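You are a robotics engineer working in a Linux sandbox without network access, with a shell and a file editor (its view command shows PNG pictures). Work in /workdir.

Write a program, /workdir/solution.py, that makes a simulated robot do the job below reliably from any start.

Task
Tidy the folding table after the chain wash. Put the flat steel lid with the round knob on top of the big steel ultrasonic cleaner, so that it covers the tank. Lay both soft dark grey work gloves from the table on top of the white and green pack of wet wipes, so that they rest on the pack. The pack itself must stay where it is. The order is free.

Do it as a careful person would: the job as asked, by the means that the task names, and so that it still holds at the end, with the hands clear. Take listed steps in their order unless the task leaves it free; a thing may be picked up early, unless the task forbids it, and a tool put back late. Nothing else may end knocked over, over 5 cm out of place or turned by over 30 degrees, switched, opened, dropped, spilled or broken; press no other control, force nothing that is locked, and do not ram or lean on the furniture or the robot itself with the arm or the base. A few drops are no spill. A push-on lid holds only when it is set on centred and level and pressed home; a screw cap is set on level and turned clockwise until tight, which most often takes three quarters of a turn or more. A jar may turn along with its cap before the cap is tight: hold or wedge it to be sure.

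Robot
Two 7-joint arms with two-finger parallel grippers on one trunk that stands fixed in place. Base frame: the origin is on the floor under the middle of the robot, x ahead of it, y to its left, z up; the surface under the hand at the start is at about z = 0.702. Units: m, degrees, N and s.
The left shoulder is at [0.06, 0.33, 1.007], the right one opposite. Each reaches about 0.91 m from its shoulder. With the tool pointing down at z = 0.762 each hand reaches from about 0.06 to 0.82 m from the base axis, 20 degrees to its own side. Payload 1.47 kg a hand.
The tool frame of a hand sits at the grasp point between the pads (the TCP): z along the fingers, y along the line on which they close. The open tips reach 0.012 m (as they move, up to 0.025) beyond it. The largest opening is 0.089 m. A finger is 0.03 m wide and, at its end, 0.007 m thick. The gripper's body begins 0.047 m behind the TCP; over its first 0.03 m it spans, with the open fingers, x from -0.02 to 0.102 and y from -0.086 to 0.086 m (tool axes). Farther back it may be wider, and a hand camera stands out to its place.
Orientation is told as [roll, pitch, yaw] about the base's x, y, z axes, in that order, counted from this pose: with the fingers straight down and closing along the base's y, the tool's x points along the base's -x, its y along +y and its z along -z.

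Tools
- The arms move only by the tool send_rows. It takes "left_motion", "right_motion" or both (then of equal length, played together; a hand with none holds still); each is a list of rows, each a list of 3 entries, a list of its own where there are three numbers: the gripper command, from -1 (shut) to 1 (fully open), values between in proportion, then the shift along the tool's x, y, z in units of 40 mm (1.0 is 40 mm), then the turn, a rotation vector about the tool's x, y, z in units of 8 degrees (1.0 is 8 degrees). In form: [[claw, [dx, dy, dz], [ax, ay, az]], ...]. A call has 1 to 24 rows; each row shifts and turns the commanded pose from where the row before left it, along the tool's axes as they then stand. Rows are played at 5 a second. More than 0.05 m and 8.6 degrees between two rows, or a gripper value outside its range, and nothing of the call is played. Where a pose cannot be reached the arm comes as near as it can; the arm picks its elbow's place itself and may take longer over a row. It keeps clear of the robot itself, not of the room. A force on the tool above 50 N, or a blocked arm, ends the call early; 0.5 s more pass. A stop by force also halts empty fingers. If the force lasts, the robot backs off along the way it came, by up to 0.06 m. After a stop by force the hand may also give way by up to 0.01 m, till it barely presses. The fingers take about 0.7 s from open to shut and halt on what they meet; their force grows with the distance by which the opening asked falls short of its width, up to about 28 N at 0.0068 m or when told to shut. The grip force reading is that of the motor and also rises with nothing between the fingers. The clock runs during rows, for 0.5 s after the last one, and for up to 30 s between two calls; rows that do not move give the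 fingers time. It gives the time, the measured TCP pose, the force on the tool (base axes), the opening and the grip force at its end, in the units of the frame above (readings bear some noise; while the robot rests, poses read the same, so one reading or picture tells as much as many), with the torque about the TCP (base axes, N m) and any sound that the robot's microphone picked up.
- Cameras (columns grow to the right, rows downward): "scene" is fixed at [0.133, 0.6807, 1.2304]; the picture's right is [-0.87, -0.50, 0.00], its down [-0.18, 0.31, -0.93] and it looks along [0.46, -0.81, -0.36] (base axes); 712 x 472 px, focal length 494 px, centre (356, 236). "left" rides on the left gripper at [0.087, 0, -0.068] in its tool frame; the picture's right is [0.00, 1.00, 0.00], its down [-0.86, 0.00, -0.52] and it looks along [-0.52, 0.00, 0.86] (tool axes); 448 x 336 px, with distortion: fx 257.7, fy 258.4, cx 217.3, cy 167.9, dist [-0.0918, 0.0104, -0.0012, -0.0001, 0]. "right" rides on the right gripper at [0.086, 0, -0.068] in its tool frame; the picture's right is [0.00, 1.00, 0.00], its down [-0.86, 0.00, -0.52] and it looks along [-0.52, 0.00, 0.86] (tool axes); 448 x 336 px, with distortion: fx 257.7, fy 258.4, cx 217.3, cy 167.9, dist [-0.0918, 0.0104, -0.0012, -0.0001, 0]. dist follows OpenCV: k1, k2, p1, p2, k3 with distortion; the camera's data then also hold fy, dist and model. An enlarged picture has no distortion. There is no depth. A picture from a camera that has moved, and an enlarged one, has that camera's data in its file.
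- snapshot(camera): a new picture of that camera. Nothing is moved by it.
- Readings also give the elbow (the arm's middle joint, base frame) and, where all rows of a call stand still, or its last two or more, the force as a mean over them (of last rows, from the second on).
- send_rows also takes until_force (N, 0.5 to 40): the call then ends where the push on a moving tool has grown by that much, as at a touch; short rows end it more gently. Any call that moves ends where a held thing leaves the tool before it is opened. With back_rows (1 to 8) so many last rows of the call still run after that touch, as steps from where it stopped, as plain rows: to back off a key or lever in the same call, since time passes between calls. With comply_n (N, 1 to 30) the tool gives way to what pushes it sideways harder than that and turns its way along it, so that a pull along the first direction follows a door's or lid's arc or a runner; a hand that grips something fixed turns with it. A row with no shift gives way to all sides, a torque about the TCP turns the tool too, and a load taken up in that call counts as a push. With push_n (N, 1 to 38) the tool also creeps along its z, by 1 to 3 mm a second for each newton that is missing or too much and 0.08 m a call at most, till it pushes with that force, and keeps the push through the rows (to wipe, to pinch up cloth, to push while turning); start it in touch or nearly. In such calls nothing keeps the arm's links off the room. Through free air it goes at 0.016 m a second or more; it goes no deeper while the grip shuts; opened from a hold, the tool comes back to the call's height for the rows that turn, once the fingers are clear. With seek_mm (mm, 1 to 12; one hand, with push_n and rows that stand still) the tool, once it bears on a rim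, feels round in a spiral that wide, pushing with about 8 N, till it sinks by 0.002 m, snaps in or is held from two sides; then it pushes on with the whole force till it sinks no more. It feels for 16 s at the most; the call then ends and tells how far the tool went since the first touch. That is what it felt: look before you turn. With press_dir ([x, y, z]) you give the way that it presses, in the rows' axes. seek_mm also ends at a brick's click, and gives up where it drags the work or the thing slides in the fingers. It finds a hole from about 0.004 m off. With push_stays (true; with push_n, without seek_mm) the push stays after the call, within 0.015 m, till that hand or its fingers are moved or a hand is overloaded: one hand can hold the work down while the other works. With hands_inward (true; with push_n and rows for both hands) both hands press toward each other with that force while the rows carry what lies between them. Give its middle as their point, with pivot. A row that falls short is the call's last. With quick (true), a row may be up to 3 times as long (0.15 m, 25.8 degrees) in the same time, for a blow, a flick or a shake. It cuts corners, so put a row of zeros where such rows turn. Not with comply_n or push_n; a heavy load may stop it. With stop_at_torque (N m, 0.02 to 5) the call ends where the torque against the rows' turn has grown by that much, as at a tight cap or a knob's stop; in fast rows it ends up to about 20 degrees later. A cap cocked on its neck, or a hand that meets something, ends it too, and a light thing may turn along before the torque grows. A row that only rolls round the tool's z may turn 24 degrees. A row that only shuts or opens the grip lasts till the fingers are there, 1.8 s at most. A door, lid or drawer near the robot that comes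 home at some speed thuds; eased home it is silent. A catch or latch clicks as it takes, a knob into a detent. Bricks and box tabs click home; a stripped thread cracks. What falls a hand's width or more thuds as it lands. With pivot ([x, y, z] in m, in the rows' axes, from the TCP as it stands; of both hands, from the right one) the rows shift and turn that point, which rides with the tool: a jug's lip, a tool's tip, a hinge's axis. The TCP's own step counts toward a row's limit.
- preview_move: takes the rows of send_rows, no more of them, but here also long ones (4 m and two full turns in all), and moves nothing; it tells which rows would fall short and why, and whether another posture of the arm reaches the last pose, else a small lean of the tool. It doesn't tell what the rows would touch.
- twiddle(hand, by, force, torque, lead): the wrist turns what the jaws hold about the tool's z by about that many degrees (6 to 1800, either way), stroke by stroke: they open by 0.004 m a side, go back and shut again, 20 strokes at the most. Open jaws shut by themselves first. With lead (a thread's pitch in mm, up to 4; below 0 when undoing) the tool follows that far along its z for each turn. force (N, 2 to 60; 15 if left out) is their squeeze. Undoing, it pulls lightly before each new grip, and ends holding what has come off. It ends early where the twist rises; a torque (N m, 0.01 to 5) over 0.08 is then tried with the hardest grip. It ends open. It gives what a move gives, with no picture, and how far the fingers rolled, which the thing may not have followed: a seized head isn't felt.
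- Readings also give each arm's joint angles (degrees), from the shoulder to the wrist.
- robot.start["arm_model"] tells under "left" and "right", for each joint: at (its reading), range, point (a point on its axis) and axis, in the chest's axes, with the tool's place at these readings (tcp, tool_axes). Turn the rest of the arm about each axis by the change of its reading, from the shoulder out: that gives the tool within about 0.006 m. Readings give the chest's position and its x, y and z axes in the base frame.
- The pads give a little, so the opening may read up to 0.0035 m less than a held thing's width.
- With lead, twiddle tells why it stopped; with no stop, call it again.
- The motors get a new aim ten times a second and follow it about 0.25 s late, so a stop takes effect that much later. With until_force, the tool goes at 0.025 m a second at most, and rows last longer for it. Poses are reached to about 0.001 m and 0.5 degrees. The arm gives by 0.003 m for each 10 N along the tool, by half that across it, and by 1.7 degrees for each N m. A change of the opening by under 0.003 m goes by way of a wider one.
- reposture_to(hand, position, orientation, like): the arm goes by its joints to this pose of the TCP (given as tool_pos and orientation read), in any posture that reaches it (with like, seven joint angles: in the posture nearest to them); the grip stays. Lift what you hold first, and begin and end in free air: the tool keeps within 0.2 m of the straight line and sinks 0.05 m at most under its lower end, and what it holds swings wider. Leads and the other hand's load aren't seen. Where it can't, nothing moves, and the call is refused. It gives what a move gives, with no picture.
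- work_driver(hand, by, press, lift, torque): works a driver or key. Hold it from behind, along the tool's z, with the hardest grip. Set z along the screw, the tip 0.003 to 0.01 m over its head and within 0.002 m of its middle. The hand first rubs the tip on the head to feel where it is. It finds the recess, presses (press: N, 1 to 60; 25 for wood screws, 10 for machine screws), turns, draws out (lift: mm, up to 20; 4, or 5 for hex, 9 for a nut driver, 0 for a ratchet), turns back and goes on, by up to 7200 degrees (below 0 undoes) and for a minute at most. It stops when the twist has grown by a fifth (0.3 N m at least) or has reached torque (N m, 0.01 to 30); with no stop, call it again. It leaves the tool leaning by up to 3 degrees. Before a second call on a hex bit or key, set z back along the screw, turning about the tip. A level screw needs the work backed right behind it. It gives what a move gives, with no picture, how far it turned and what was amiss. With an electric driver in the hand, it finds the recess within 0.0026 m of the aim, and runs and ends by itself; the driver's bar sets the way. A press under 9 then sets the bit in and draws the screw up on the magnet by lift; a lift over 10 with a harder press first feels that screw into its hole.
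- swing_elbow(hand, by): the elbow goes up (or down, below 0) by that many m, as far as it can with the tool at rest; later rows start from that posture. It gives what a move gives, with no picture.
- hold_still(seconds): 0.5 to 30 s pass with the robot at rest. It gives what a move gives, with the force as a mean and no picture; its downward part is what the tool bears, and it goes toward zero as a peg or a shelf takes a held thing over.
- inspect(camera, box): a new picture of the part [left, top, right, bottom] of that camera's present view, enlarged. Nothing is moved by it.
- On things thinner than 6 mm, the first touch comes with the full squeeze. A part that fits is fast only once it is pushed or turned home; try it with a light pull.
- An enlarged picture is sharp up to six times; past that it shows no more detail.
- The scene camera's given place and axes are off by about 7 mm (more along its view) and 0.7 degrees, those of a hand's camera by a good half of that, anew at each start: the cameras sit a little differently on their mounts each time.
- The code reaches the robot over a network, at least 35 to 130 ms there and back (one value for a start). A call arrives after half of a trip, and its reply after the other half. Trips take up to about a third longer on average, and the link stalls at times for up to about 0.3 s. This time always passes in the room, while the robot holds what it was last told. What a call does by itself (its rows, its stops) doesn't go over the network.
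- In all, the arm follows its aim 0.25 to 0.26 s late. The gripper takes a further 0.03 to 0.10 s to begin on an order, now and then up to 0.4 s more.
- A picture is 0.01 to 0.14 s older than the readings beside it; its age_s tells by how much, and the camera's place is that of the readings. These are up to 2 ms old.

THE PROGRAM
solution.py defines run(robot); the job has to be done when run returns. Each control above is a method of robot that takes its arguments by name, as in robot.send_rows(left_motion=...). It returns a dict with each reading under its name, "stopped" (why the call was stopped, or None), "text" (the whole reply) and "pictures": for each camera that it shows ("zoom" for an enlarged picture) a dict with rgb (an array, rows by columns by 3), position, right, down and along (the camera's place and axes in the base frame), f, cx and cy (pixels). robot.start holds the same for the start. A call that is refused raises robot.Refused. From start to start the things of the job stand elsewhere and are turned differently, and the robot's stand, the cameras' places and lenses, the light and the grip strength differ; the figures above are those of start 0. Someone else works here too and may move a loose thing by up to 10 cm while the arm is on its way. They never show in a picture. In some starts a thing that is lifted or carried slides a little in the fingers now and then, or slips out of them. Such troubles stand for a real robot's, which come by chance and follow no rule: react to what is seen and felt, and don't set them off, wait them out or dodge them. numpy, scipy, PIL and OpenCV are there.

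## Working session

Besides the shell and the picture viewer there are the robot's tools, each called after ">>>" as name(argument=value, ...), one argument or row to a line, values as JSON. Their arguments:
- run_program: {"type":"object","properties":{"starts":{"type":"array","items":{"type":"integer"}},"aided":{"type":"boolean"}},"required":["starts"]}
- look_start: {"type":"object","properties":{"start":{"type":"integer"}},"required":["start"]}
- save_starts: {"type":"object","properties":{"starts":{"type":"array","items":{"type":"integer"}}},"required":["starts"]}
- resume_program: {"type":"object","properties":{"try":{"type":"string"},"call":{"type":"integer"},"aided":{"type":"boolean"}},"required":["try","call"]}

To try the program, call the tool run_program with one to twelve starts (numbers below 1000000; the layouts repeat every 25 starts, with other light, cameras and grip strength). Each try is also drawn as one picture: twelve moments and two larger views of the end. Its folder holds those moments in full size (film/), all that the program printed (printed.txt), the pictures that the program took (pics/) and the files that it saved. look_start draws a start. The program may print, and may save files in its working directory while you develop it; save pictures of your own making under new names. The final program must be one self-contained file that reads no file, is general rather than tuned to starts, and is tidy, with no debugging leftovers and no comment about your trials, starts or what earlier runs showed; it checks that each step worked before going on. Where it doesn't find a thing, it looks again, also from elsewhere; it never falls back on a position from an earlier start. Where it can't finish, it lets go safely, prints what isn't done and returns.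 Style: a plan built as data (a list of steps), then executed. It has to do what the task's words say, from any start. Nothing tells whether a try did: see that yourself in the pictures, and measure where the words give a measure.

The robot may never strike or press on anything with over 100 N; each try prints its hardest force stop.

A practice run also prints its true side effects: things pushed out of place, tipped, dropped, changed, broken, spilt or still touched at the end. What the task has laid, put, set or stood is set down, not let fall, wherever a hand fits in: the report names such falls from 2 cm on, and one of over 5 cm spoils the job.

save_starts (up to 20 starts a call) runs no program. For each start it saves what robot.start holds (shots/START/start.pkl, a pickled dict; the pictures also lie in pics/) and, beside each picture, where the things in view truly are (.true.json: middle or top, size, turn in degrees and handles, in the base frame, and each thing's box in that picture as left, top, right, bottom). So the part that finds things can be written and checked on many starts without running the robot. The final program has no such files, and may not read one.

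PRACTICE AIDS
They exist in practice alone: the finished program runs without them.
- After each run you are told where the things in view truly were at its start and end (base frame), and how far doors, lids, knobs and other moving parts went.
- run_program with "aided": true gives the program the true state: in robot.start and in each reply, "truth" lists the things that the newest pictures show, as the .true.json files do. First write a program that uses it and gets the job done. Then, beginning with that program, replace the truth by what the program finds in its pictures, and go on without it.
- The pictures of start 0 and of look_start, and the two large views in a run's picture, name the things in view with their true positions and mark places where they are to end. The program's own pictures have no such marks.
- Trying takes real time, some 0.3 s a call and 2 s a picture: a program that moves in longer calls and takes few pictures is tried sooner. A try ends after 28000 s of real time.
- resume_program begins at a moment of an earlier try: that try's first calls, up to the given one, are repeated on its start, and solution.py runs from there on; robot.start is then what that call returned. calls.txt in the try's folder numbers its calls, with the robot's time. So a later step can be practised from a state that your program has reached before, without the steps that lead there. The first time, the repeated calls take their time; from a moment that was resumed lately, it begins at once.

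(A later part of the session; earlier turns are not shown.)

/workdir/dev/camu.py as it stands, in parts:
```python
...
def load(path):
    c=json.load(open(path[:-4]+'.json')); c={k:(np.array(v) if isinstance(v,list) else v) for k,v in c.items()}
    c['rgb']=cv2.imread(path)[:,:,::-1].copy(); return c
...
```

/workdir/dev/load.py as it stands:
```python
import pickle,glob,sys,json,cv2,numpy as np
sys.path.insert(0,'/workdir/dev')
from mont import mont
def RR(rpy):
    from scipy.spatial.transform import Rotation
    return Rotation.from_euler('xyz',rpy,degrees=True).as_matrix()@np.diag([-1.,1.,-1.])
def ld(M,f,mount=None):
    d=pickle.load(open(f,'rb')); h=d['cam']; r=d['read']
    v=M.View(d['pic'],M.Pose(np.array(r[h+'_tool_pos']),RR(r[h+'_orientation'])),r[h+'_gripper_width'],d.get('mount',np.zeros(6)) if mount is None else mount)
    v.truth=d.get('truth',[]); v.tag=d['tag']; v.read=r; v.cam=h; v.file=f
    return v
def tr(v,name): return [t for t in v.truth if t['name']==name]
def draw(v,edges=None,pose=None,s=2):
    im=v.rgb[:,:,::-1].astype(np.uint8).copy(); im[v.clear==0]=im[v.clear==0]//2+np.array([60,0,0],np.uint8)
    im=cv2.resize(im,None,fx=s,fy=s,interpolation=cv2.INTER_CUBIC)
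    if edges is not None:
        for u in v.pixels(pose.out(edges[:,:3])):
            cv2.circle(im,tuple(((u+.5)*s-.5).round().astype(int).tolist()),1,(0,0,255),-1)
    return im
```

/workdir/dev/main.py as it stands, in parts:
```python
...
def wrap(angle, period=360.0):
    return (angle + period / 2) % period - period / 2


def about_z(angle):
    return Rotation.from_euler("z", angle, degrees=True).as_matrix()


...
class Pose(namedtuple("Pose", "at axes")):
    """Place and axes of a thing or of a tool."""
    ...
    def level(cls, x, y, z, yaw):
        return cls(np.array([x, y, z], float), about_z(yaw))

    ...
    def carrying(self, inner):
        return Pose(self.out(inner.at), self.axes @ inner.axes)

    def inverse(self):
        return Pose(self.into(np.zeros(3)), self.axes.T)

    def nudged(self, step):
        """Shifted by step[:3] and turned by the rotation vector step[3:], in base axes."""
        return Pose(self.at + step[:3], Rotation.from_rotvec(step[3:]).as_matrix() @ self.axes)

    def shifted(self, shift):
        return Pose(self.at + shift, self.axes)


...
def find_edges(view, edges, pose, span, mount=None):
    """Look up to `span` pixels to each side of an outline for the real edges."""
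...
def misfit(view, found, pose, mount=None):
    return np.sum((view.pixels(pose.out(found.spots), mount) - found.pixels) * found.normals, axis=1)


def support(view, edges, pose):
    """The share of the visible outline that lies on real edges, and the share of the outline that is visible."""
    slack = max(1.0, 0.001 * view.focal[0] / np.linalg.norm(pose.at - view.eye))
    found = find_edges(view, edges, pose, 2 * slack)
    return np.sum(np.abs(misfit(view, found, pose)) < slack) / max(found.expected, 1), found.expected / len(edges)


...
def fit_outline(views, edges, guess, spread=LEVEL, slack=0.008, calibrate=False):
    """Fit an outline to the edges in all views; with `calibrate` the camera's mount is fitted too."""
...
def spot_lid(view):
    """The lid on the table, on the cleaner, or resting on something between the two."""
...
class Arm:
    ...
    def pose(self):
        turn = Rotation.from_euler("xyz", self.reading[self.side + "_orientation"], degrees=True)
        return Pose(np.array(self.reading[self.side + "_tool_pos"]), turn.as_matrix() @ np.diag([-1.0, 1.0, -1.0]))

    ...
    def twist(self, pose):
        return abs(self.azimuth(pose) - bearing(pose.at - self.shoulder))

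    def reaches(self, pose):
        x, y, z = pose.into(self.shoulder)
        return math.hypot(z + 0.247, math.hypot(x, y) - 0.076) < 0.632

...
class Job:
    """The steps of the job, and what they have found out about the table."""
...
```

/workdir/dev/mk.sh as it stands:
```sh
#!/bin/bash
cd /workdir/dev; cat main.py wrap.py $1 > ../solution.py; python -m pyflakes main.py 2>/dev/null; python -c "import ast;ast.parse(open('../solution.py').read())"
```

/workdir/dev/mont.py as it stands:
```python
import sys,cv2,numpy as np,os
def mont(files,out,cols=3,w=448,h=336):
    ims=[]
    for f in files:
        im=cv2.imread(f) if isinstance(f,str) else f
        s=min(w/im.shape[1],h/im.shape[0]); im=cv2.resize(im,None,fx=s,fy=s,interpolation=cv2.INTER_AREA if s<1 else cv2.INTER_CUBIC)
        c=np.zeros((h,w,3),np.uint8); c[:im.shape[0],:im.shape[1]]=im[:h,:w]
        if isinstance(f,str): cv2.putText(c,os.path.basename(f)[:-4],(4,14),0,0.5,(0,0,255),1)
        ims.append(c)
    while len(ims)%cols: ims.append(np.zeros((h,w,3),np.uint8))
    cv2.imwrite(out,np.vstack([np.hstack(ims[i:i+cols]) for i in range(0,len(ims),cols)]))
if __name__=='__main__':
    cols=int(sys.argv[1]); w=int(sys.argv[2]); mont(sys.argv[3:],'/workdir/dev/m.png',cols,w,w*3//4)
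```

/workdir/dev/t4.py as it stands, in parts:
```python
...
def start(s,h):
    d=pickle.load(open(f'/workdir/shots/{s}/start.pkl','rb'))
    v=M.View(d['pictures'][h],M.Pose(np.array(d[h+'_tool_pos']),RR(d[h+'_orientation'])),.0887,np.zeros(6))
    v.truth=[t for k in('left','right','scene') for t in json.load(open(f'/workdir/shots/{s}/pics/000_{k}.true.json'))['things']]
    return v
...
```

View /workdir/dev/m.png

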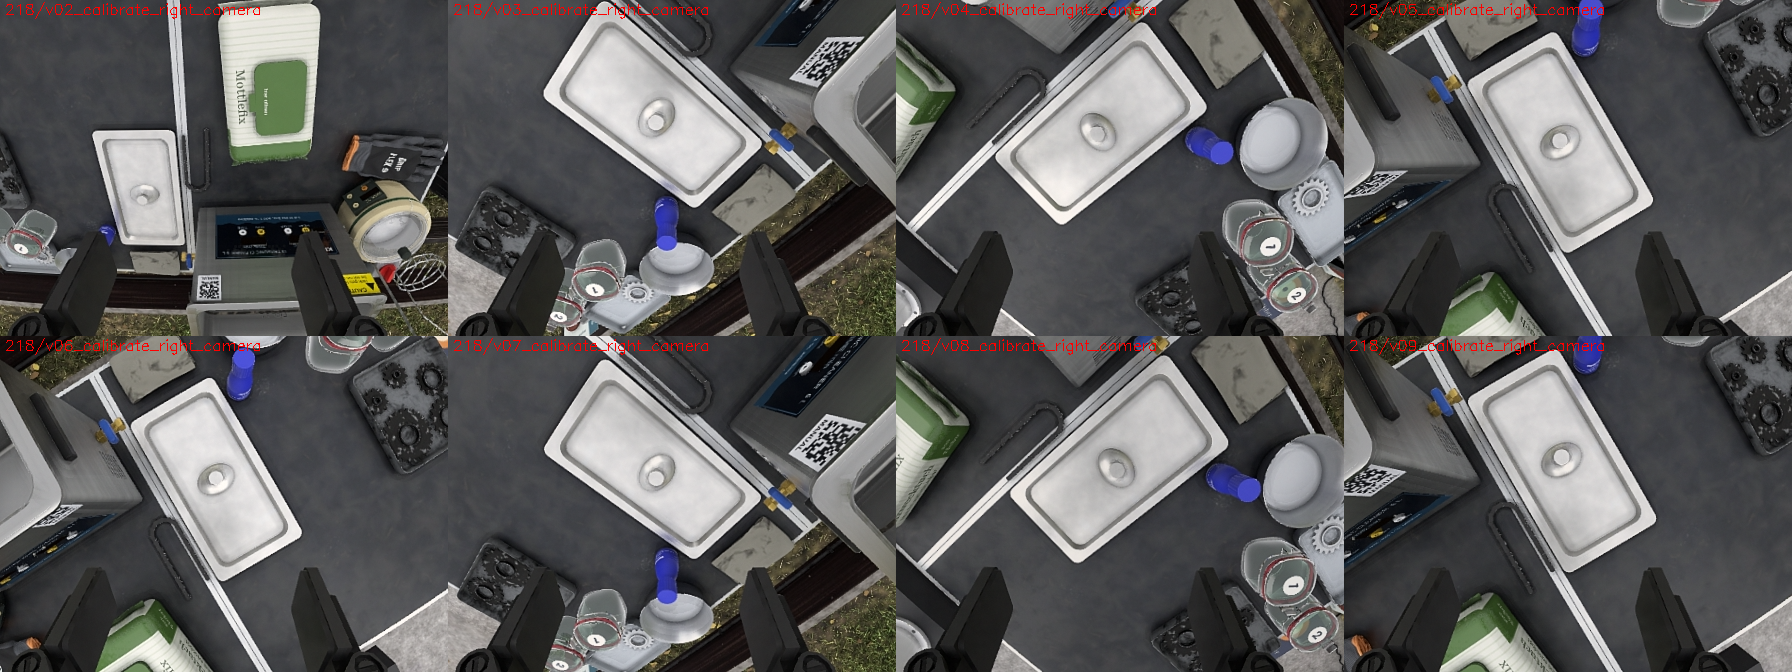

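```bash
cd /workdir/dev; cat > t30.py <<'E'
from load import *
import main as M
d='/workdir/runs/036_start218/'
for first in (2,6,10):
    fs=[glob.glob(d+f'v{k:02d}_*')[0] for k in range(first,first+4)]
    vs=[ld(M,f,np.zeros(6)) for f in fs]
    for v in vs:
        p=M.spot_lid(v); print('  single',None if p is None else (np.round(p.at*1000,1),round(p.yaw,1),round(p.slope,1)))
    lid=M.spot_lid(vs[0]); views=vs[1:]
    g=lid._replace(at=np.r_[lid.at[:2], M.LID_Z], axes=M.about_z(lid.yaw))
    for it in range(3):
        g,m=M.fit_outline(views,M.LID_EDGES,g,slack=0.014,calibrate=True)
        for v in views: v.mount=m
        print(np.round(g.at*1000,1),np.round(m*1000,1),[np.round(M.support(v,M.FLANGE_EDGES,g)[0],2) for v in views],[np.round(M.support(v,M.DOME_EDGES,g)[0],2) for v in views])
E
python t30.py; grep -h "STEP calibrate_left" ../runs/03[1-6]*/log.txt | cut -c28-140
```

```text
  single (array([ 626.5, -357.5,  703.8]), -0.1, 0.5)
  single (array([ 613.1, -366.7,  700.3]), 0.0, 0.7)
  single (array([ 593.6, -355.4,  697.9]), -0.0, 0.1)
  single (array([ 604. , -338.3,  695. ]), 0.0, 0.2)
[ 620.9 -363.7  711.1] [ 4.4  5.1 -9.1 -4.4  7.2  0.9] [np.float64(1.0), np.float64(0.71), np.float64(0.23)] [np.float64(0.85), np.float64(0.1), np.float64(0.02)]
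[ 619.2 -361.2  710.9] [ 5.   3.  -9.8 -2.2  6.3  0.7] [np.float64(1.0), np.float64(0.75), np.float64(0.2)] [np.float64(0.85), np.float64(0.15), np.float64(0.12)]
[ 619.  -361.1  710.7] [ 5.   2.9 -9.6 -1.9  6.1  0.7] [np.float64(1.0), np.float64(0.76), np.float64(0.21)] [np.float64(0.85), np.float64(0.12), np.float64(0.12)]
  single (array([ 603.9, -338.2,  694.8]), 0.0, 0.3)
  single (array([ 613.2, -366.7,  700.8]), -0.0, 0.7)
  single (array([ 593.5, -355.3,  698.3]), 0.0, 0.2)
  single (array([ 604. , -338.3,  694.7]), 0.1, 0.1)
[ 606.7 -337.6  711. ] [ -1.7  -0.  -13.5   5.7  -0.9  -0.3] [np.float64(0.64), np.float64(0.2), np.float64(1.0)] [np.float64(0.06), np.float64(0.31), np.float64(1.0)]
[ 606.8 -337.6  710.7] [ -1.7  -0.  -13.2   5.8  -0.9  -0.3] [np.float64(0.64), np.float64(0.2), np.float64(1.0)] [np.float64(0.06), np.float64(0.31), np.float64(1.0)]
[ 606.8 -337.6  710.5] [ -1.7  -0.1 -13.    5.8  -0.9  -0.3] [np.float64(0.64), np.float64(0.2), np.float64(1.0)] [np.float64(0.06), np.float64(0.31), np.float64(1.0)]
  single (array([ 603.8, -338.5,  694.4]), 0.1, 0.2)
  single (array([ 613.3, -366.7,  700.6]), -0.0, 0.7)
  single (array([ 593.6, -355.5,  698.1]), 0.0, 0.1)
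  single (array([ 603.9, -338.4,  695. ]), 0.0, 0.2)
[ 606.8 -337.8  711. ] [ -1.6  -0.1 -13.5   5.2  -1.   -0.3] [np.float64(0.64), np.float64(0.2), np.float64(1.0)] [np.float64(0.1), np.float64(0.29), np.float64(1.0)]
[ 606.9 -337.8  710.7] [ -1.6  -0.2 -13.3   5.2  -1.1  -0.3] [np.float64(0.64), np.float64(0.2), np.float64(1.0)] [np.float64(0.1), np.float64(0.29), np.float64(1.0)]
[ 606.9 -337.8  710.5] [ -1.6  -0.2 -13.1   5.2  -1.1  -0.4] [np.float64(0.64), np.float64(0.2), np.float64(1.0)] [np.float64(0.1), np.float64(0.29), np.float64(1.0)]
[-2.5, 3.1, 3.5, 0.5, -1.3, -2.7] [0.9, 0.8, -12.3, 0.8, 1.8, 0.1]
[2.2, 0.8, -2.6, 1.9, 4.7, 4.5] [1.3, 1.7, 4.1, -3.6, 3.7, 0.2]
[-1.3, -0.9, -9.0, 1.2, -4.3, -2.3] [-0.4, -0.3, -0.8, -0.7, 2.3, -0.4]
[-1.1, 1.0, 2.3, -1.4, 2.4, 0.8] [-0.3, -2.0, 7.9, 0.1, 0.2, 0.3]
[-8.1, 1.6, -3.7, -6.1, -9.1, -0.4] [-1.7, -0.2, 5.8, -1.6, -3.0, -0.6]
[0.4, -0.1, -0.5, -2.4, 1.2, -8.3] [0.2, 1.4, 1.5, -1.6, 0.2, 1.0]
[-0.9, 2.4, 6.3, -4.5, -4.1, -2.7] [-1.0, -1.6, 9.4, -0.6, 1.7, 1.2]
[-1.2, 2.7, 1.0, -5.1, -2.9, -3.5] [-0.8, -0.6, 14.3, -2.9, -1.8, -0.2]
[-0.2, -0.3, -4.1, -3.3, -4.7, 5.2] [-2.4, -0.8, 4.0, -2.2, -0.3, -0.3]
[0.8, -0.9, -1.4, 3.9, 1.6, -6.0] [1.5, 0.7, 12.2, -3.7, -0.0, 0.0]
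[0.3, 3.2, 1.6, -0.1, -3.1, 5.9] [2.7, -3.2, -1.2, 3.9, 6.7, 0.8]
[2.4, -1.9, -7.4, 6.2, 4.4, -5.6] [0.2, -1.4, 0.4, 1.5, -1.5, -0.3]
[1.1, -1.6, -3.3, -1.4, 0.6, 8.6] [4.3, 0.8, -4.9, -0.4, 4.6, 0.4]
[-0.2, 1.4, 0.5, -1.6, 2.6, -4.8] [-0.0, -1.2, -2.8, 0.4, 4.0, 0.8]
[-1.9, -5.2, 1.1, 0.3, -3.3, -0.3] [-3.1, -0.3, 6.3, -0.5, -2.2, -1.0]
[1.5, 2.3, 6.3, -2.9, 7.1, 2.4] [1.4, -2.2, 3.3, 1.6, 5.7, 1.0]
[-2.2, -1.7, 0.3, 1.1, -2.5, 3.6] [-0.2, -2.1, 4.1, 2.3, -2.5, -0.6]
[1.4, -4.1, 7.8, -0.4, 2.5, 7.4] [3.0, -2.4, -0.1, 1.9, 4.8, 1.0]
[1.3, -0.4, 1.5, 2.4, 3.0, 5.4] [0.6, -1.4, 0.6, 4.2, 2.4, 0.5]
[-0.6, 1.5, 4.0, -3.8, 3.8, 4.1] [1.1, -1.3, 5.2, 2.0, 3.5, 0.7]
[0.4, 1.9, 2.7, -6.7, 2.6, 3.0] [-2.0, -1.1, -5.8, 2.3, -3.2, -1.0]
[0.3, -0.9, -1.4, -1.3, 1.0, 2.7] [1.3, 0.3, -3.0, -0.6, 1.9, 0.2]
[-2.4, 0.7, 1.1, -3.9, -3.3, 2.2] [-0.2, -0.8, 0.3, 0.0, 1.4, 0.1]
[-0.9, -0.1, 3.6, 0.2, -0.1, -3.4] [-2.2, 3.1, -6.4, -3.9, -3.7, -0.5]
[-1.2, -0.7, 3.7, -0.4, -2.9, 7.2] [0.6, 2.8, -3.1, -5.9, -0.0, -0.1]
[0.4, 2.4, 2.6, -5.0, 3.1, 3.2] [-2.1, -1.0, -5.7, 2.5, -2.9, -0.7]
[-1.7, 2.4, -6.2, -4.8, 1.1, 3.0] [6.0, 3.2, -1.7, -6.9, 8.2, 1.4]
[-3.0, 4.0, 3.3, -6.5, 2.0, 3.0] [-0.4, 2.1, -2.1, -2.9, -2.0, -0.5]
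[0.7, -4.4, 9.7, -2.5, 1.3, 2.1] [2.5, 3.1, 1.0, -4.5, 6.0, 0.8]
[-0.6, 0.7, 3.4, 1.8, -0.6, 8.1] [-1.0, 1.0, -2.6, -2.1, -6.2, -1.9]
[-0.0, 1.4, 8.1, -2.2, 6.6, 2.5] [0.7, 0.6, 4.3, 0.4, -0.2, -0.1]
[0.3, -3.7, 3.9, 2.8, 5.3, -4.5] [-3.6, 0.1, 10.7, -0.8, -1.0, -0.0]
[-1.1, -3.3, 4.0, -0.8, 0.5, -4.3] [1.3, 1.5, -4.6, -1.3, 1.8, 0.2]
[0.8, -2.0, 2.8, 3.7, -0.8, -0.2] [-0.0, -0.3, 8.9, 0.8, 0.1, 0.4]
[-0.5, 1.9, 6.1, -5.3, 3.9, 0.2] [3.6, -1.8, -7.4, 4.1, 2.1, -0.2]
[0.8, -0.8, 1.7, -0.4, 4.4, 0.6] [-2.4, -2.7, 4.3, 3.2, -2.2, -0.3]
[-0.8, -2.8, 12.1, -3.6, 1.7, 11.2] [0.1, -0.5, 5.3, -1.3, 0.9, 0.3]
[2.0, -0.3, -1.3, -4.9, 7.6, 6.9] [1.9, 3.4, 2.6, -4.3, 1.4, -0.1]
[1.2, -0.8, 7.2, 1.0, 1.8, -4.5] [-0.4, -2.6, 8.9, 3.1, -1.8, -0.8]
[0.1, -1.0, 9.3, 2.8, 2.5, -12.4] [0.1, -0.1, 2.4, 0.8, 1.5, 0.3]
[0.7, 0.1, 2.0, 3.9, 2.0, -2.0] [-2.3, -0.6, 6.0, -1.1, -3.8, -0.5]
[-0.3, -2.3, 8.0, -1.8, 2.5, -1.2] [-1.1, 2.3, 5.2, -3.6, 0.9, 0.3]
```

```bash
cd /workdir/dev; cat > t31.py <<'E'
from load import *
import main as M
from scipy.optimize import least_squares
d='/workdir/runs/036_start218/'
def joint(vs,extra=False):
    own=[M.fit_outline([v],M.LID_EDGES,M.spot_lid(v),M.FREE,0.004)[0] for v in vs]
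    own=[p if abs(M.wrap(p.yaw-own[0].yaw))<90 else M.Pose(p.at,p.axes@M.about_z(180)) for p in own]
    found=[M.find_edges(v,M.LID_EDGES,p,2.0) for v,p in zip(vs,own)]
    g=M.Pose.level(*own[0].at[:2],M.LID_Z,own[0].yaw)
    f0=[v.focal.copy() for v in vs]
    def res(x):
        p=g.nudged(x[:6]*M.LEVEL); m=x[6:12]*M.MOUNT_SPREAD
        if extra:
            for v,f in zip(vs,f0): v.focal=f*(1+0.01*x[12])
        return np.concatenate([x*0.3]+[M.misfit(v,f,p,m) for v,f in zip(vs,found)])
    r=least_squares(res,np.zeros(13 if extra else 12),loss='soft_l1',f_scale=0.5)
    x=r.x; print(np.round(g.nudged(x[:6]*M.LEVEL).at*1000,1),np.round(x[6:12]*M.MOUNT_SPREAD*1000,1),x[12:], 'rms',np.round(np.sqrt(np.mean(r.fun[13:]**2)),3))
    for v,f in zip(vs,f0): v.focal=f
for first in (2,6,10):
    fs=[glob.glob(d+f'v{k:02d}_*')[0] for k in range(first,first+4)]
    vs=[ld(M,f,np.zeros(6)) for f in fs]
    joint(vs[1:]); joint(vs[1:],True); joint(vs,True)
E
python t31.py
```

```text
[ 608.3 -349.6  712.7] [  5.6  -7.  -17.8   5.3   4.6  -2.1] [] rms 0.266
[ 608.3 -349.6  712.5] [  5.6  -7.2 -19.1   4.9   4.5  -1.4] [0.36221041] rms 0.266
[ 608.5 -349.6  712.6] [  5.3  -6.7 -16.9   6.1   4.6   3.2] [-0.17018737] rms 0.341
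[ 608.4 -349.6  712.2] [  7.1  -6.7 -17.1   6.5   0.2   6.2] [] rms 0.25
[ 608.4 -349.6  712.4] [  7.   -6.7 -15.6   6.5   0.5   5.3] [-0.41299964] rms 0.25
[ 608.4 -349.5  712.7] [  7.   -7.4 -16.6   4.6   0.7   4.2] [-0.28105606] rms 0.251
[ 608.4 -349.6  713. ] [  6.7  -7.3 -17.9   4.8   1.2   4.8] [] rms 0.231
[ 608.4 -349.6  713. ] [  6.7  -7.3 -18.3   4.8   1.1   5. ] [0.09550705] rms 0.231
[ 608.3 -349.6  713.3] [  7.   -7.2 -16.9   4.6  -0.1   7.7] [-0.35823339] rms 0.229
```

```bash
cd /workdir; grep -n "" runs/036_start218/log.txt | sed -n '/STEP choose_knob_grip \[(\[2.3/,$p' | cut -c1-170 | head -50
```

```text
158:STEP choose_knob_grip [([2.3, -3.3, 28.0], 125.0, 16.0), ([699.0, -66.6, 965.1], -87.9, 0.0)]
159:  grasp_lid>travel 24 t 230.5 [546.1, -322.3, 786.0] [-0.2, 16.1, -55.1] F [0.1, -0.3, 0.2] w 0.055  
160:  grasp_lid>travel 3 t 231.7 [596.5, -322.9, 786.5] [0.2, 15.5, -55.4] F [-0.5, 0.6, 0.0] w 0.055  
161:TROUBLE grasp_lid the right hand fell short of its goal
162:  recover 6 t 235.2 [594.0, -322.6, 855.2] [0.6, 15.1, -55.3] F [0.4, 0.4, 0.2] w 0.055  
163:TROUBLE recover the right hand fell short of its goal
164:  recover 6 t 238.3 [592.0, -324.2, 875.2] [0.9, 15.0, -55.3] F [-0.2, -0.4, 0.8] w 0.055  
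165:TROUBLE recover the right hand fell short of its goal
166:  lid_is_seated>view_of_tank>look_at 24 t 243.0 [372.3, -217.7, 860.7] [-0.1, 40.4, -159.4] F [-0.9, -0.6, 0.3] w 0.089  
167:TROUBLE lid_is_seated a move was refused: row 1 steps farther than a row can; nothing moved
168:  recover 6 t 247.0 [372.2, -217.1, 979.8] [-0.1, 40.8, -159.3] F [0.0, -0.6, 0.7] w 0.089  
169:STEP recover
170:  lid_is_seated>view_of_tank>look_at 8 t 250.0 [570.4, -102.2, 1142.4] [-0.1, 41.9, -164.9] F [0.7, 0.2, -0.5] w 0.089  
171:  pic 51 lid_is_seated>view_of_tank>look_at 
172:STEP lid_is_seated lid=([615.7, -318.5, 696.6], -0.0, 0.1) False
173:  park>travel 10 t 253.8 [327.9, -395.7, 1133.5] [0.1, 15.0, 179.7] F [-0.4, 0.0, 0.1] w 0.089  
174:  calibrate_left_camera>look_at>travel 12 t 257.5 [603.2, 32.4, 1164.6] [0.0, 42.0, 135.1] F [0.1, -0.2, -0.2] w 0.0889  
175:  pic 52 calibrate_left_camera>look_at 
176:  calibrate_left_camera>look_at>travel 8 t 260.6 [564.3, -77.2, 1164.3] [0.2, 42.1, -174.8] F [-0.5, -0.3, 0.1] w 0.0889  
177:  pic 53 calibrate_left_camera>look_at 
178:TROUBLE calibrate_left_camera the left camera does not see the cleaner where the right one did
179:STEP recover
180:  calibrate_left_camera>look_at>travel 8 t 265.8 [600.3, 30.7, 1162.2] [-0.3, 41.9, 134.6] F [0.3, -0.6, 0.4] w 0.0889  
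181:  pic 54 calibrate_left_camera>look_at 
182:  calibrate_left_camera>look_at>travel 8 t 268.9 [561.3, -80.1, 1162.6] [0.0, 42.0, -174.6] F [0.9, 0.5, 0.4] w 0.0889  
183:  pic 55 calibrate_left_camera>look_at 
184:TROUBLE calibrate_left_camera the left camera does not see the cleaner where the right one did
185:STEP recover
186:  pic 56 find_pot>search 
187:  find_pot>search>look_at 7 t 274.8 [490.6, 180.5, 1158.5] [0.1, 29.5, -179.9] F [0.1, -0.1, -0.3] w 0.0889  
188:  pic 57 find_pot>search>look_at 
189:  find_pot>look_at>travel 4 t 277.1 [519.5, 209.8, 1041.6] [0.2, 40.1, 179.8] F [0.5, -0.1, -0.9] w 0.0889  
190:  pic 58 find_pot>look_at 
191:STEP find_pot pot=([659.4, 207.6, 812.0], 0.0, 0.0)
192:  gloves_are_laid>look_at>travel 10 t 279.9 [296.6, -88.5, 1022.6] [-0.3, 21.3, -179.8] F [-0.7, 0.3, 0.1] w 0.0889  
193:  pic 59 gloves_are_laid>look_at 
194:STEP gloves_are_laid pack=([362.0, -90.3, 792.0], 6.0, 0.0) False []
195:  pic 60 find_glove>search 
196:  find_glove>look_at>travel 12 t 287.7 [494.1, 74.4, 909.5] [-0.4, 27.8, -98.8] F [0.3, 0.0, 0.1] w 0.0889  
197:  pic 61 find_glove>look_at 
198:  find_glove>look_at>travel 10 t 292.0 [500.4, 148.6, 893.0] [0.2, 1.9, -98.3] F [-0.5, -0.1, 0.7] w 0.0889  
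199:  pic 62 find_glove>look_at 
200:STEP find_glove cuff=([495.1, 103.4, 736.0], 81.8, 0.0)
201:STEP choose_cuff_grip [([499.4, 134.2, 733.5], 77.8, 9.0), 7.5]
202:STEP make_room
203:STEP choose_cuff_grip [([499.4, 134.2, 733.5], 77.8, 9.0), 7.5]
204:  straddle_cuff>travel 5 t 296.1 [499.5, 132.6, 770.3] [-0.3, 9.2, -102.0] F [-0.5, -0.1, 0.3] w 0.0889  
205:  straddle_cuff 10 t 298.7 [500.8, 133.5, 740.4] [0.0, 9.2, -102.3] F [0.1, 0.2, 0.1] w 0.0889  
206:  pic 63 straddle_cuff 
207:  straddle_cuff 4 t 300.4 [498.0, 133.5, 735.1] [0.1, 8.7, -102.3] F [0.1, 0.5, -0.5] w 0.0889  
```

```bash
cd /workdir; grep -nE "t(ime)?[ =:]*23[0-9]" runs/036_start218/calls.txt | cut -c1-260 | head; head -3 runs/036_start218/calls.txt | cut -c1-200; ls dev
```

```text
1 0.1 s snapshot
2 6.8 s send_rows
3 7.8 s send_rows
base.py
camu.py
cands.pkl
col.py
e1.py
e2.py
e3.py
e4.py
e5.py
e6.py
e7.py
e8.py
ed.py
gl.py
h_left0.png
h_left12.png
h_right0.png
h_right12.png
hands.py
kin.py
load.py
m.png
main.py
main_v1.py
main_v2.py
main_v3.py
main_v4.py
main_v5.py
mk.sh
mont.py
mounts.pkl
mountsL.pkl
pin.py
pin2.py
px.py
px1.py
px2.py
px3.py
px4.py
rel.py
rel2.py
rel3.py
sc0.png
sc18.png
sc9.png
summ.py
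sumr.py
t1.py
t10.py
t11.py
t12.py
t13.py
t14.py
t15.py
t16.py
t17.py
t18.py
t2.py
t20.py
t21.py
t22.py
t23.py
t24.py
t25.py
t26.py
t27.py
t28.py
t3.py
t30.py
t31.py
t4.py
t5.py
t6.py
t7.py
t8.py
t9.py
v.py
vm.py
wrap.py
```

```bash
cd /workdir; grep -E " 2(2[0-9]|3[0-9])\.[0-9] s" runs/036_start218/calls.txt; cat dev/kin.py; python - <<'E'
import pickle,glob
d=pickle.load(open(glob.glob('/workdir/shots/0/start.pkl')[0],'rb'))
for j in d['arm_model']['right']['joints'] if 'joints' in d['arm_model']['right'] else [d['arm_model']['right']]: print(j)
E
```

```text
124 222.1 s send_rows
125 222.2 s snapshot
126 224.2 s send_rows
127 224.3 s snapshot
128 230.5 s send_rows
129 231.7 s send_rows
130 233.8 s hold_still
131 235.2 s send_rows
132 237.3 s hold_still
133 238.3 s send_rows
import pickle,numpy as np
from scipy.spatial.transform import Rotation as Rot
from scipy.optimize import least_squares
import sys; sys.path.insert(0,'/workdir/dev')
from base import *
M=pickle.load(open('/workdir/shots/0/start.pkl','rb'))['arm_model']
def fk(h,q,pts=False):
    m=M[h]; R=np.eye(3); t=np.zeros(3); P=[]
    for i in range(7):
        a=np.array(m['axis'][i]); a/=np.linalg.norm(a); p=np.array(m['point'][i])
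        P.append(R@p+t+[0,0,1.007])
        Ri=Rot.from_rotvec(a*np.radians(q[i]-m['at'][i])).as_matrix()
        t=t+R@(p-Ri@p); R=R@Ri
    out=(R@np.array(m['tcp'])+t+[0,0,1.007],R@np.array(m['tool_axes']).T)
    return out+(P,) if pts else out
def ik(h,p,R,q0,w=1e-4):
    rg=np.array(M[h]['range'])
    def f(q):
        p1,R1=fk(h,q); return np.r_[p1-p,0.2*Rot.from_matrix(R1@R.T).as_rotvec(),w*np.radians(q-q0)]
    r=least_squares(f,np.clip(q0,rg[:,0]+1,rg[:,1]-1),bounds=(rg[:,0],rg[:,1]),x_scale=30)
    return r.x,np.linalg.norm(r.fun[:6])
{'at': [52.68, -16.81, -14.29, 104.46, -4.1, 91.85, -141.16], 'range': [[-175.0, 175.0], [-116.0, 118.0], [-175.0, 175.0], [-3.0, 181.0], [-175.0, 175.0], [-95.0, 178.0], [-175.0, 175.0]], 'point': [[0.06, -0.33, 0.0], [0.06, -0.33, 0.0], [0.0086, -0.3974, 0.2805], [0.0485, -0.3665, 0.2952], [0.3166, -0.1577, 0.3835], [0.3166, -0.1577, 0.3835], [0.3758, -0.11, 0.2865]], 'axis': [[0.0, 0.0, 1.0], [-0.7953, 0.6063, 0.0], [-0.1753, -0.2299, 0.9573], [-0.6274, 0.7754, 0.0714], [0.7785, 0.6269, 0.0323], [-0.6272, 0.7789, 0.0], [0.0001, 0.0, -1.0]], 'slides': [False, False, False, False, False, False, False], 'tcp': [0.3758, -0.11, 0.1367], 'tool_axes': [[-1.0, 0.0, -0.0001], [0.0, 1.0, 0.0], [0.0001, 0.0, -1.0]]}
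```

```bash
cd /workdir/dev; cat > x1.py <<'E'

def run(robot):
    job=Job(robot); arm=job.right
    print(robot.start['right_joint angles'],robot.start['right_elbow'],robot.start['right_tool_pos'])
    print(robot.start['text'][:600])
    goal=arm.pose.shifted(np.array([0.022,0,0.0]))
    print(arm.reaches(goal), arm.twist(goal))
    step=arm.pose.inverse().carrying(goal)
    r=robot.preview_move(right_motion=[[0.24,(step.at/0.04).tolist(),[0,0,0]]])
    print(r['text'][:700])
E
./mk.sh x1.py 2>/dev/null
```

```text
(no output)
```

>>> resume_program(
  try="036_start218",
  call=129,
)

```text
start 218: the program ran to its end; ended at 231 s after 1 calls; force stops 0; side effects: none; picture: runs/037_start218/film.png
truly, at the start (base frame, m): steel lid middle [0.608, -0.35, 0.716], turned -90.0 degrees; cleaner rim top [0.718, -0.061, 0.964], turned -88.0 degrees; work glove middle [0.506, 0.204, 0.726]; wet wipes pack middle [0.355, -0.091, 0.744], turned 6.0 degrees; work glove middle [0.501, 0.212, 0.71]; wipes flap middle [0.362, -0.079, 0.791], turned to -0.0 degrees (shut 0.0, open 150.0); wire dipping basket middle [0.655, 0.209, 0.97], turned -90.0 degrees; length of bicycle chain middle [0.456, -0.2, 0.705], turned 0.0 degrees; time button middle [0.635, -0.125, 0.802], slid to -0.0 (shut 0.0, open 0.002); three chain link middle [0.482, -0.2, 0.705], turned to -0.0 degrees (shut 0.0, open 80.0); twenty-four chain link middle [0.469, -0.247, 0.705], turned to -0.0 degrees (shut 0.0, open 80.0); run button middle [0.634, -0.088, 0.802], slid to -0.0 (shut 0.0, open 0.002); twenty-three chain link middle [0.482, -0.247, 0.705], turned to 0.0 degrees (shut 0.0, open 80.0); dome lid middle [0.655, 0.209, 0.833], turned -90.0 degrees;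 five chain link middle [0.507, -0.2, 0.705], turned to -0.0 degrees (shut 0.0, open 80.0); twenty-one chain link middle [0.507, -0.248, 0.705], turned to 0.0 degrees (shut 0.0, open 80.0)
truly, at the end (base frame, m): steel lid middle [0.628, -0.326, 0.716], turned -90.0 degrees; cleaner rim top [0.718, -0.061, 0.964], turned -88.0 degrees; work glove middle [0.506, 0.204, 0.726]; wet wipes pack middle [0.355, -0.091, 0.744], turned 6.0 degrees; work glove middle [0.501, 0.212, 0.71]; fifteen chain link middle [0.582, -0.244, 0.705], turned to -0.0 degrees (shut 0.0, open 80.0); seventeen chain link middle [0.558, -0.248, 0.705], turned to -0.0 degrees (shut 0.0, open 80.0); fourteen chain link middle [0.591, -0.236, 0.705], turned to -0.0 degrees (shut 0.0, open 80.0); thirteen chain link middle [0.594, -0.224, 0.705], turned to -0.0 degrees (shut 0.0, open 80.0); nineteen chain link middle [0.532, -0.248, 0.705], turned to -0.0 degrees (shut 0.0, open 80.0); twelve chain link middle [0.591, -0.212, 0.705], turned to -0.0 degrees (shut 0.0, open 80.0); twenty-one chain link middle [0.507, -0.248, 0.705], turned to 0.0 degrees (shut 0.0, open 80.0); eleven chain link middle [0.582, -0.203, 0.705], turned to 0.0 degrees (shut 0.0, open 80.0); ten chain link middle [0.571, -0.2, 0.705], turned to -0.0 degrees (shut 0.0, open 80.0); nine chain link middle [0.558, -0.2, 0.705], turned to -0.0 degrees (shut 0.0, open 80.0); eight chain link middle [0.545, -0.2, 0.705], turned to -0.0 degrees (shut 0.0, open 80.0)
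truly, parts that move: wipes flap turns from 0 (shut) to 150 (open) degrees: -0 at the start, -0 to -0 on the way, -0 at the end; time button slides from 0 (shut) to 2 (open) mm: -0 at the start, -0 to -0 on the way, -0 at the end; three chain link turns from 0 (shut) to 80 (open) degrees: -0 at the start, -0 to -0 on the way, -0 at the end; twenty-four chain link turns from 0 (shut) to 80 (open) degrees: -0 at the start, -0 to -0 on the way, -0 at the end; run button slides from 0 (shut) to 2 (open) mm: -0 at the start, -0 to -0 on the way, -0 at the end; twenty-three chain link turns from 0 (shut) to 80 (open) degrees: 0 at the start, 0 to 0 on the way, 0 at the end; five chain link turns from 0 (shut) to 80 (open) degrees: -0 at the start, -0 to -0 on the way, -0 at the end; twenty-one chain link turns from 0 (shut) to 80 (open) degrees: 0 at the start, 0 to 0 on the way, 0 at the end
[1.7, 82.0, -44.8, 24.6, -124.7, -92.3, 39.2] [0.3573, -0.3575, 1.0118] [0.5967, -0.3232, 0.7861]
time_s: 230.5
left_tool_pos: [0.3318, 0.4007, 1.1301]
left_orientation: [0.1, 15.0, 179.8]
left_ft_force: [-0.5, 0.0, 0.2]
left_wrist_torque: [-0.01, 0.0, -0.02]
left_gripper_width: 0.0889
left_grasp_force: 0.1
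left_joint angles: [5.1, -51.0, -12.6, 133.2, -8.6, 82.1, -4.4]
left_elbow: [-0.1325, 0.3606, 1.2318]
right_tool_pos: [0.5967, -0.3232, 0.7861]
right_orientation: [0.4, 15.7, -55.4]
right_ft_force: [0.5, 0.3, -0.1]
right_wrist_torque: [0.0, -0.01, -0.02]
right_gripper_width: 0.0545
right_grasp_force: 0.1
right_joint angles: [1.7, 82.0, -44.8, 24.6, -124.7, -92.3, 39.2]
right_elbow: [0.3
True 123.90268110986582
right hand would fall short: row 1 (row 1: joint 6 at its end (1 is at the shoulder); short by 0.021 m and 0.0 degrees; another posture of the arm reaches the last pose)
```

```bash
cd /workdir/dev; cat > t32.py <<'E'
import pickle,glob,sys
for d in sys.argv[1:]:
    out=[];mn={'left':999,'right':999}; mx7={'left':0,'right':0}; mx5={'left':0,'right':0}
    for f in sorted(glob.glob(d+'/v*.pkl'),key=lambda f:int(f.split('/v')[-1].split('_')[0])):
        p=pickle.load(open(f,'rb')); h=p['cam']; q=p['read'][h+'_joint angles']
        mn[h]=min(mn[h],q[5]); mx7[h]=max(mx7[h],abs(q[6])); mx5[h]=max(mx5[h],abs(q[4]))
        if q[5]<5: out.append((f.split('/')[-1][:14],[round(x) for x in q]))
    print(d.split('/')[-1],'min j6',mn,'max j5',mx5,'max j7',mx7,out[:3])
E
python t32.py ../runs/036_* ../runs/033_* | cut -c1-330
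```

```text
036_start202 min j6 {'left': 22.4, 'right': 13.8} max j5 {'left': 41.0, 'right': 66.9} max j7 {'left': 143.9, 'right': 138.0} []
036_start211 min j6 {'left': 20.2, 'right': 16.2} max j5 {'left': 37.2, 'right': 33.6} max j7 {'left': 136.8, 'right': 141.1} []
036_start212 min j6 {'left': 20.6, 'right': 15.1} max j5 {'left': 40.5, 'right': 36.3} max j7 {'left': 143.2, 'right': 141.1} []
036_start213 min j6 {'left': 24.0, 'right': 16.4} max j5 {'left': 39.9, 'right': 38.8} max j7 {'left': 136.8, 'right': 139.7} []
036_start215 min j6 {'left': 19.4, 'right': -3.1} max j5 {'left': 37.7, 'right': 34.2} max j7 {'left': 140.8, 'right': 141.2} [('v13_grasp_lid.', [-21, 18, 12, 149, 24, -3, -30]), ('v14_carry_lid.', [-14, 9, 5, 150, 20, 5, -26])]
036_start216 min j6 {'left': 22.2, 'right': 24.3} max j5 {'left': 37.2, 'right': 59.4} max j7 {'left': 138.9, 'right': 137.9} []
036_start217 min j6 {'left': 20.8, 'right': -4.9} max j5 {'left': 40.9, 'right': 87.9} max j7 {'left': 157.9, 'right': 140.6} [('v17_grasp_lid.', [-118, -25, 122, 157, -16, -5, 73]), ('v18_carry_lid.', [-96, -18, 100, 158, -17, 4, 71])]
036_start218 min j6 {'left': 20.5, 'right': -78.3} max j5 {'left': 39.6, 'right': 175.7} max j7 {'left': 140.6, 'right': 167.4} [('v27_lid_is_sea', [77, 42, -99, 78, -118, -67, 153]), ('v28_find_lid.p', [77, 42, -99, 78, -118, -67, 153]), ('v29_find_lid.p', [54, 38, -94, 89, -128, -76, 141])]
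036_start219 min j6 {'left': 22.9, 'right': -5.4} max j5 {'left': 39.2, 'right': 34.2} max j7 {'left': 141.2, 'right': 135.8} [('v13_grasp_lid.', [-18, 14, 1, 155, 4, -5, -3]), ('v14_carry_lid.', [-14, 5, -3, 156, 2, 3, -2])]
036_start220 min j6 {'left': 22.6, 'right': 0.5} max j5 {'left': 42.2, 'right': 33.4} max j7 {'left': 143.5, 'right': 140.2} [('v13_grasp_lid.', [-8, 20, -7, 144, -25, 0, 35])]
036_start221 min j6 {'left': 20.7, 'right': 16.1} max j5 {'left': 38.6, 'right': 34.3} max j7 {'left': 142.7, 'right': 140.5} []
036_start222 min j6 {'left': 22.0, 'right': -9.9} max j5 {'left': 35.2, 'right': 44.5} max j7 {'left': 142.8, 'right': 133.4} [('v13_grasp_lid.', [-114, -23, 124, 165, 14, -10, 49]), ('v14_carry_lid.', [-84, -21, 95, 166, 19, 0, 43])]
033_start100 min j6 {'left': 23.6, 'right': 17.3} max j5 {'left': 62.8, 'right': 35.3} max j7 {'left': 143.8, 'right': 141.3} []
033_start101 min j6 {'left': 20.8, 'right': 16.7} max j5 {'left': 38.9, 'right': 36.4} max j7 {'left': 142.3, 'right': 140.2} []
033_start103 min j6 {'left': 22.8, 'right': 0.9} max j5 {'left': 37.9, 'right': 95.9} max j7 {'left': 139.4, 'right': 136.1} [('v13_grasp_lid.', [-19, 16, -8, 147, -53, 1, 64]), ('v18_carry_lid.', [-55, -4, 30, 166, -24, 2, 35])]
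033_start104 min j6 {'left': 21.7, 'right': 10.2} max j5 {'left': 35.9, 'right': 54.6} max j7 {'left': 134.9, 'right': 132.9} []
033_start105 min j6 {'left': 19.6, 'right': 20.7} max j5 {'left': 38.1, 'right': 82.4} max j7 {'left': 142.4, 'right': 141.0} []
033_start106 min j6 {'left': 17.4, 'right': 16.8} max j5 {'left': 40.1, 'right': 35.3} max j7 {'left': 142.8, 'right': 140.3} []
033_start107 min j6 {'left': 26.7, 'right': 23.3} max j5 {'left': 38.7, 'right': 66.6} max j7 {'left': 141.3, 'right': 142.9} []
033_start108 min j6 {'left': 24.0, 'right': 18.3} max j5 {'left': 34.9, 'right': 30.8} max j7 {'left': 140.3, 'right': 140.7} []
033_start109 min j6 {'left': 21.9, 'right': 16.5} max j5 {'left': 38.5, 'right': 36.2} max j7 {'left': 141.4, 'right': 140.5} []
033_start110 min j6 {'left': 22.8, 'right': 9.4} max j5 {'left': 37.8, 'right': 59.4} max j7 {'left': 140.9, 'right': 137.7} []
033_start114 min j6 {'left': 31.5, 'right': 7.8} max j5 {'left': 42.1, 'right': 88.9} max j7 {'left': 139.1, 'right': 136.0} []
```

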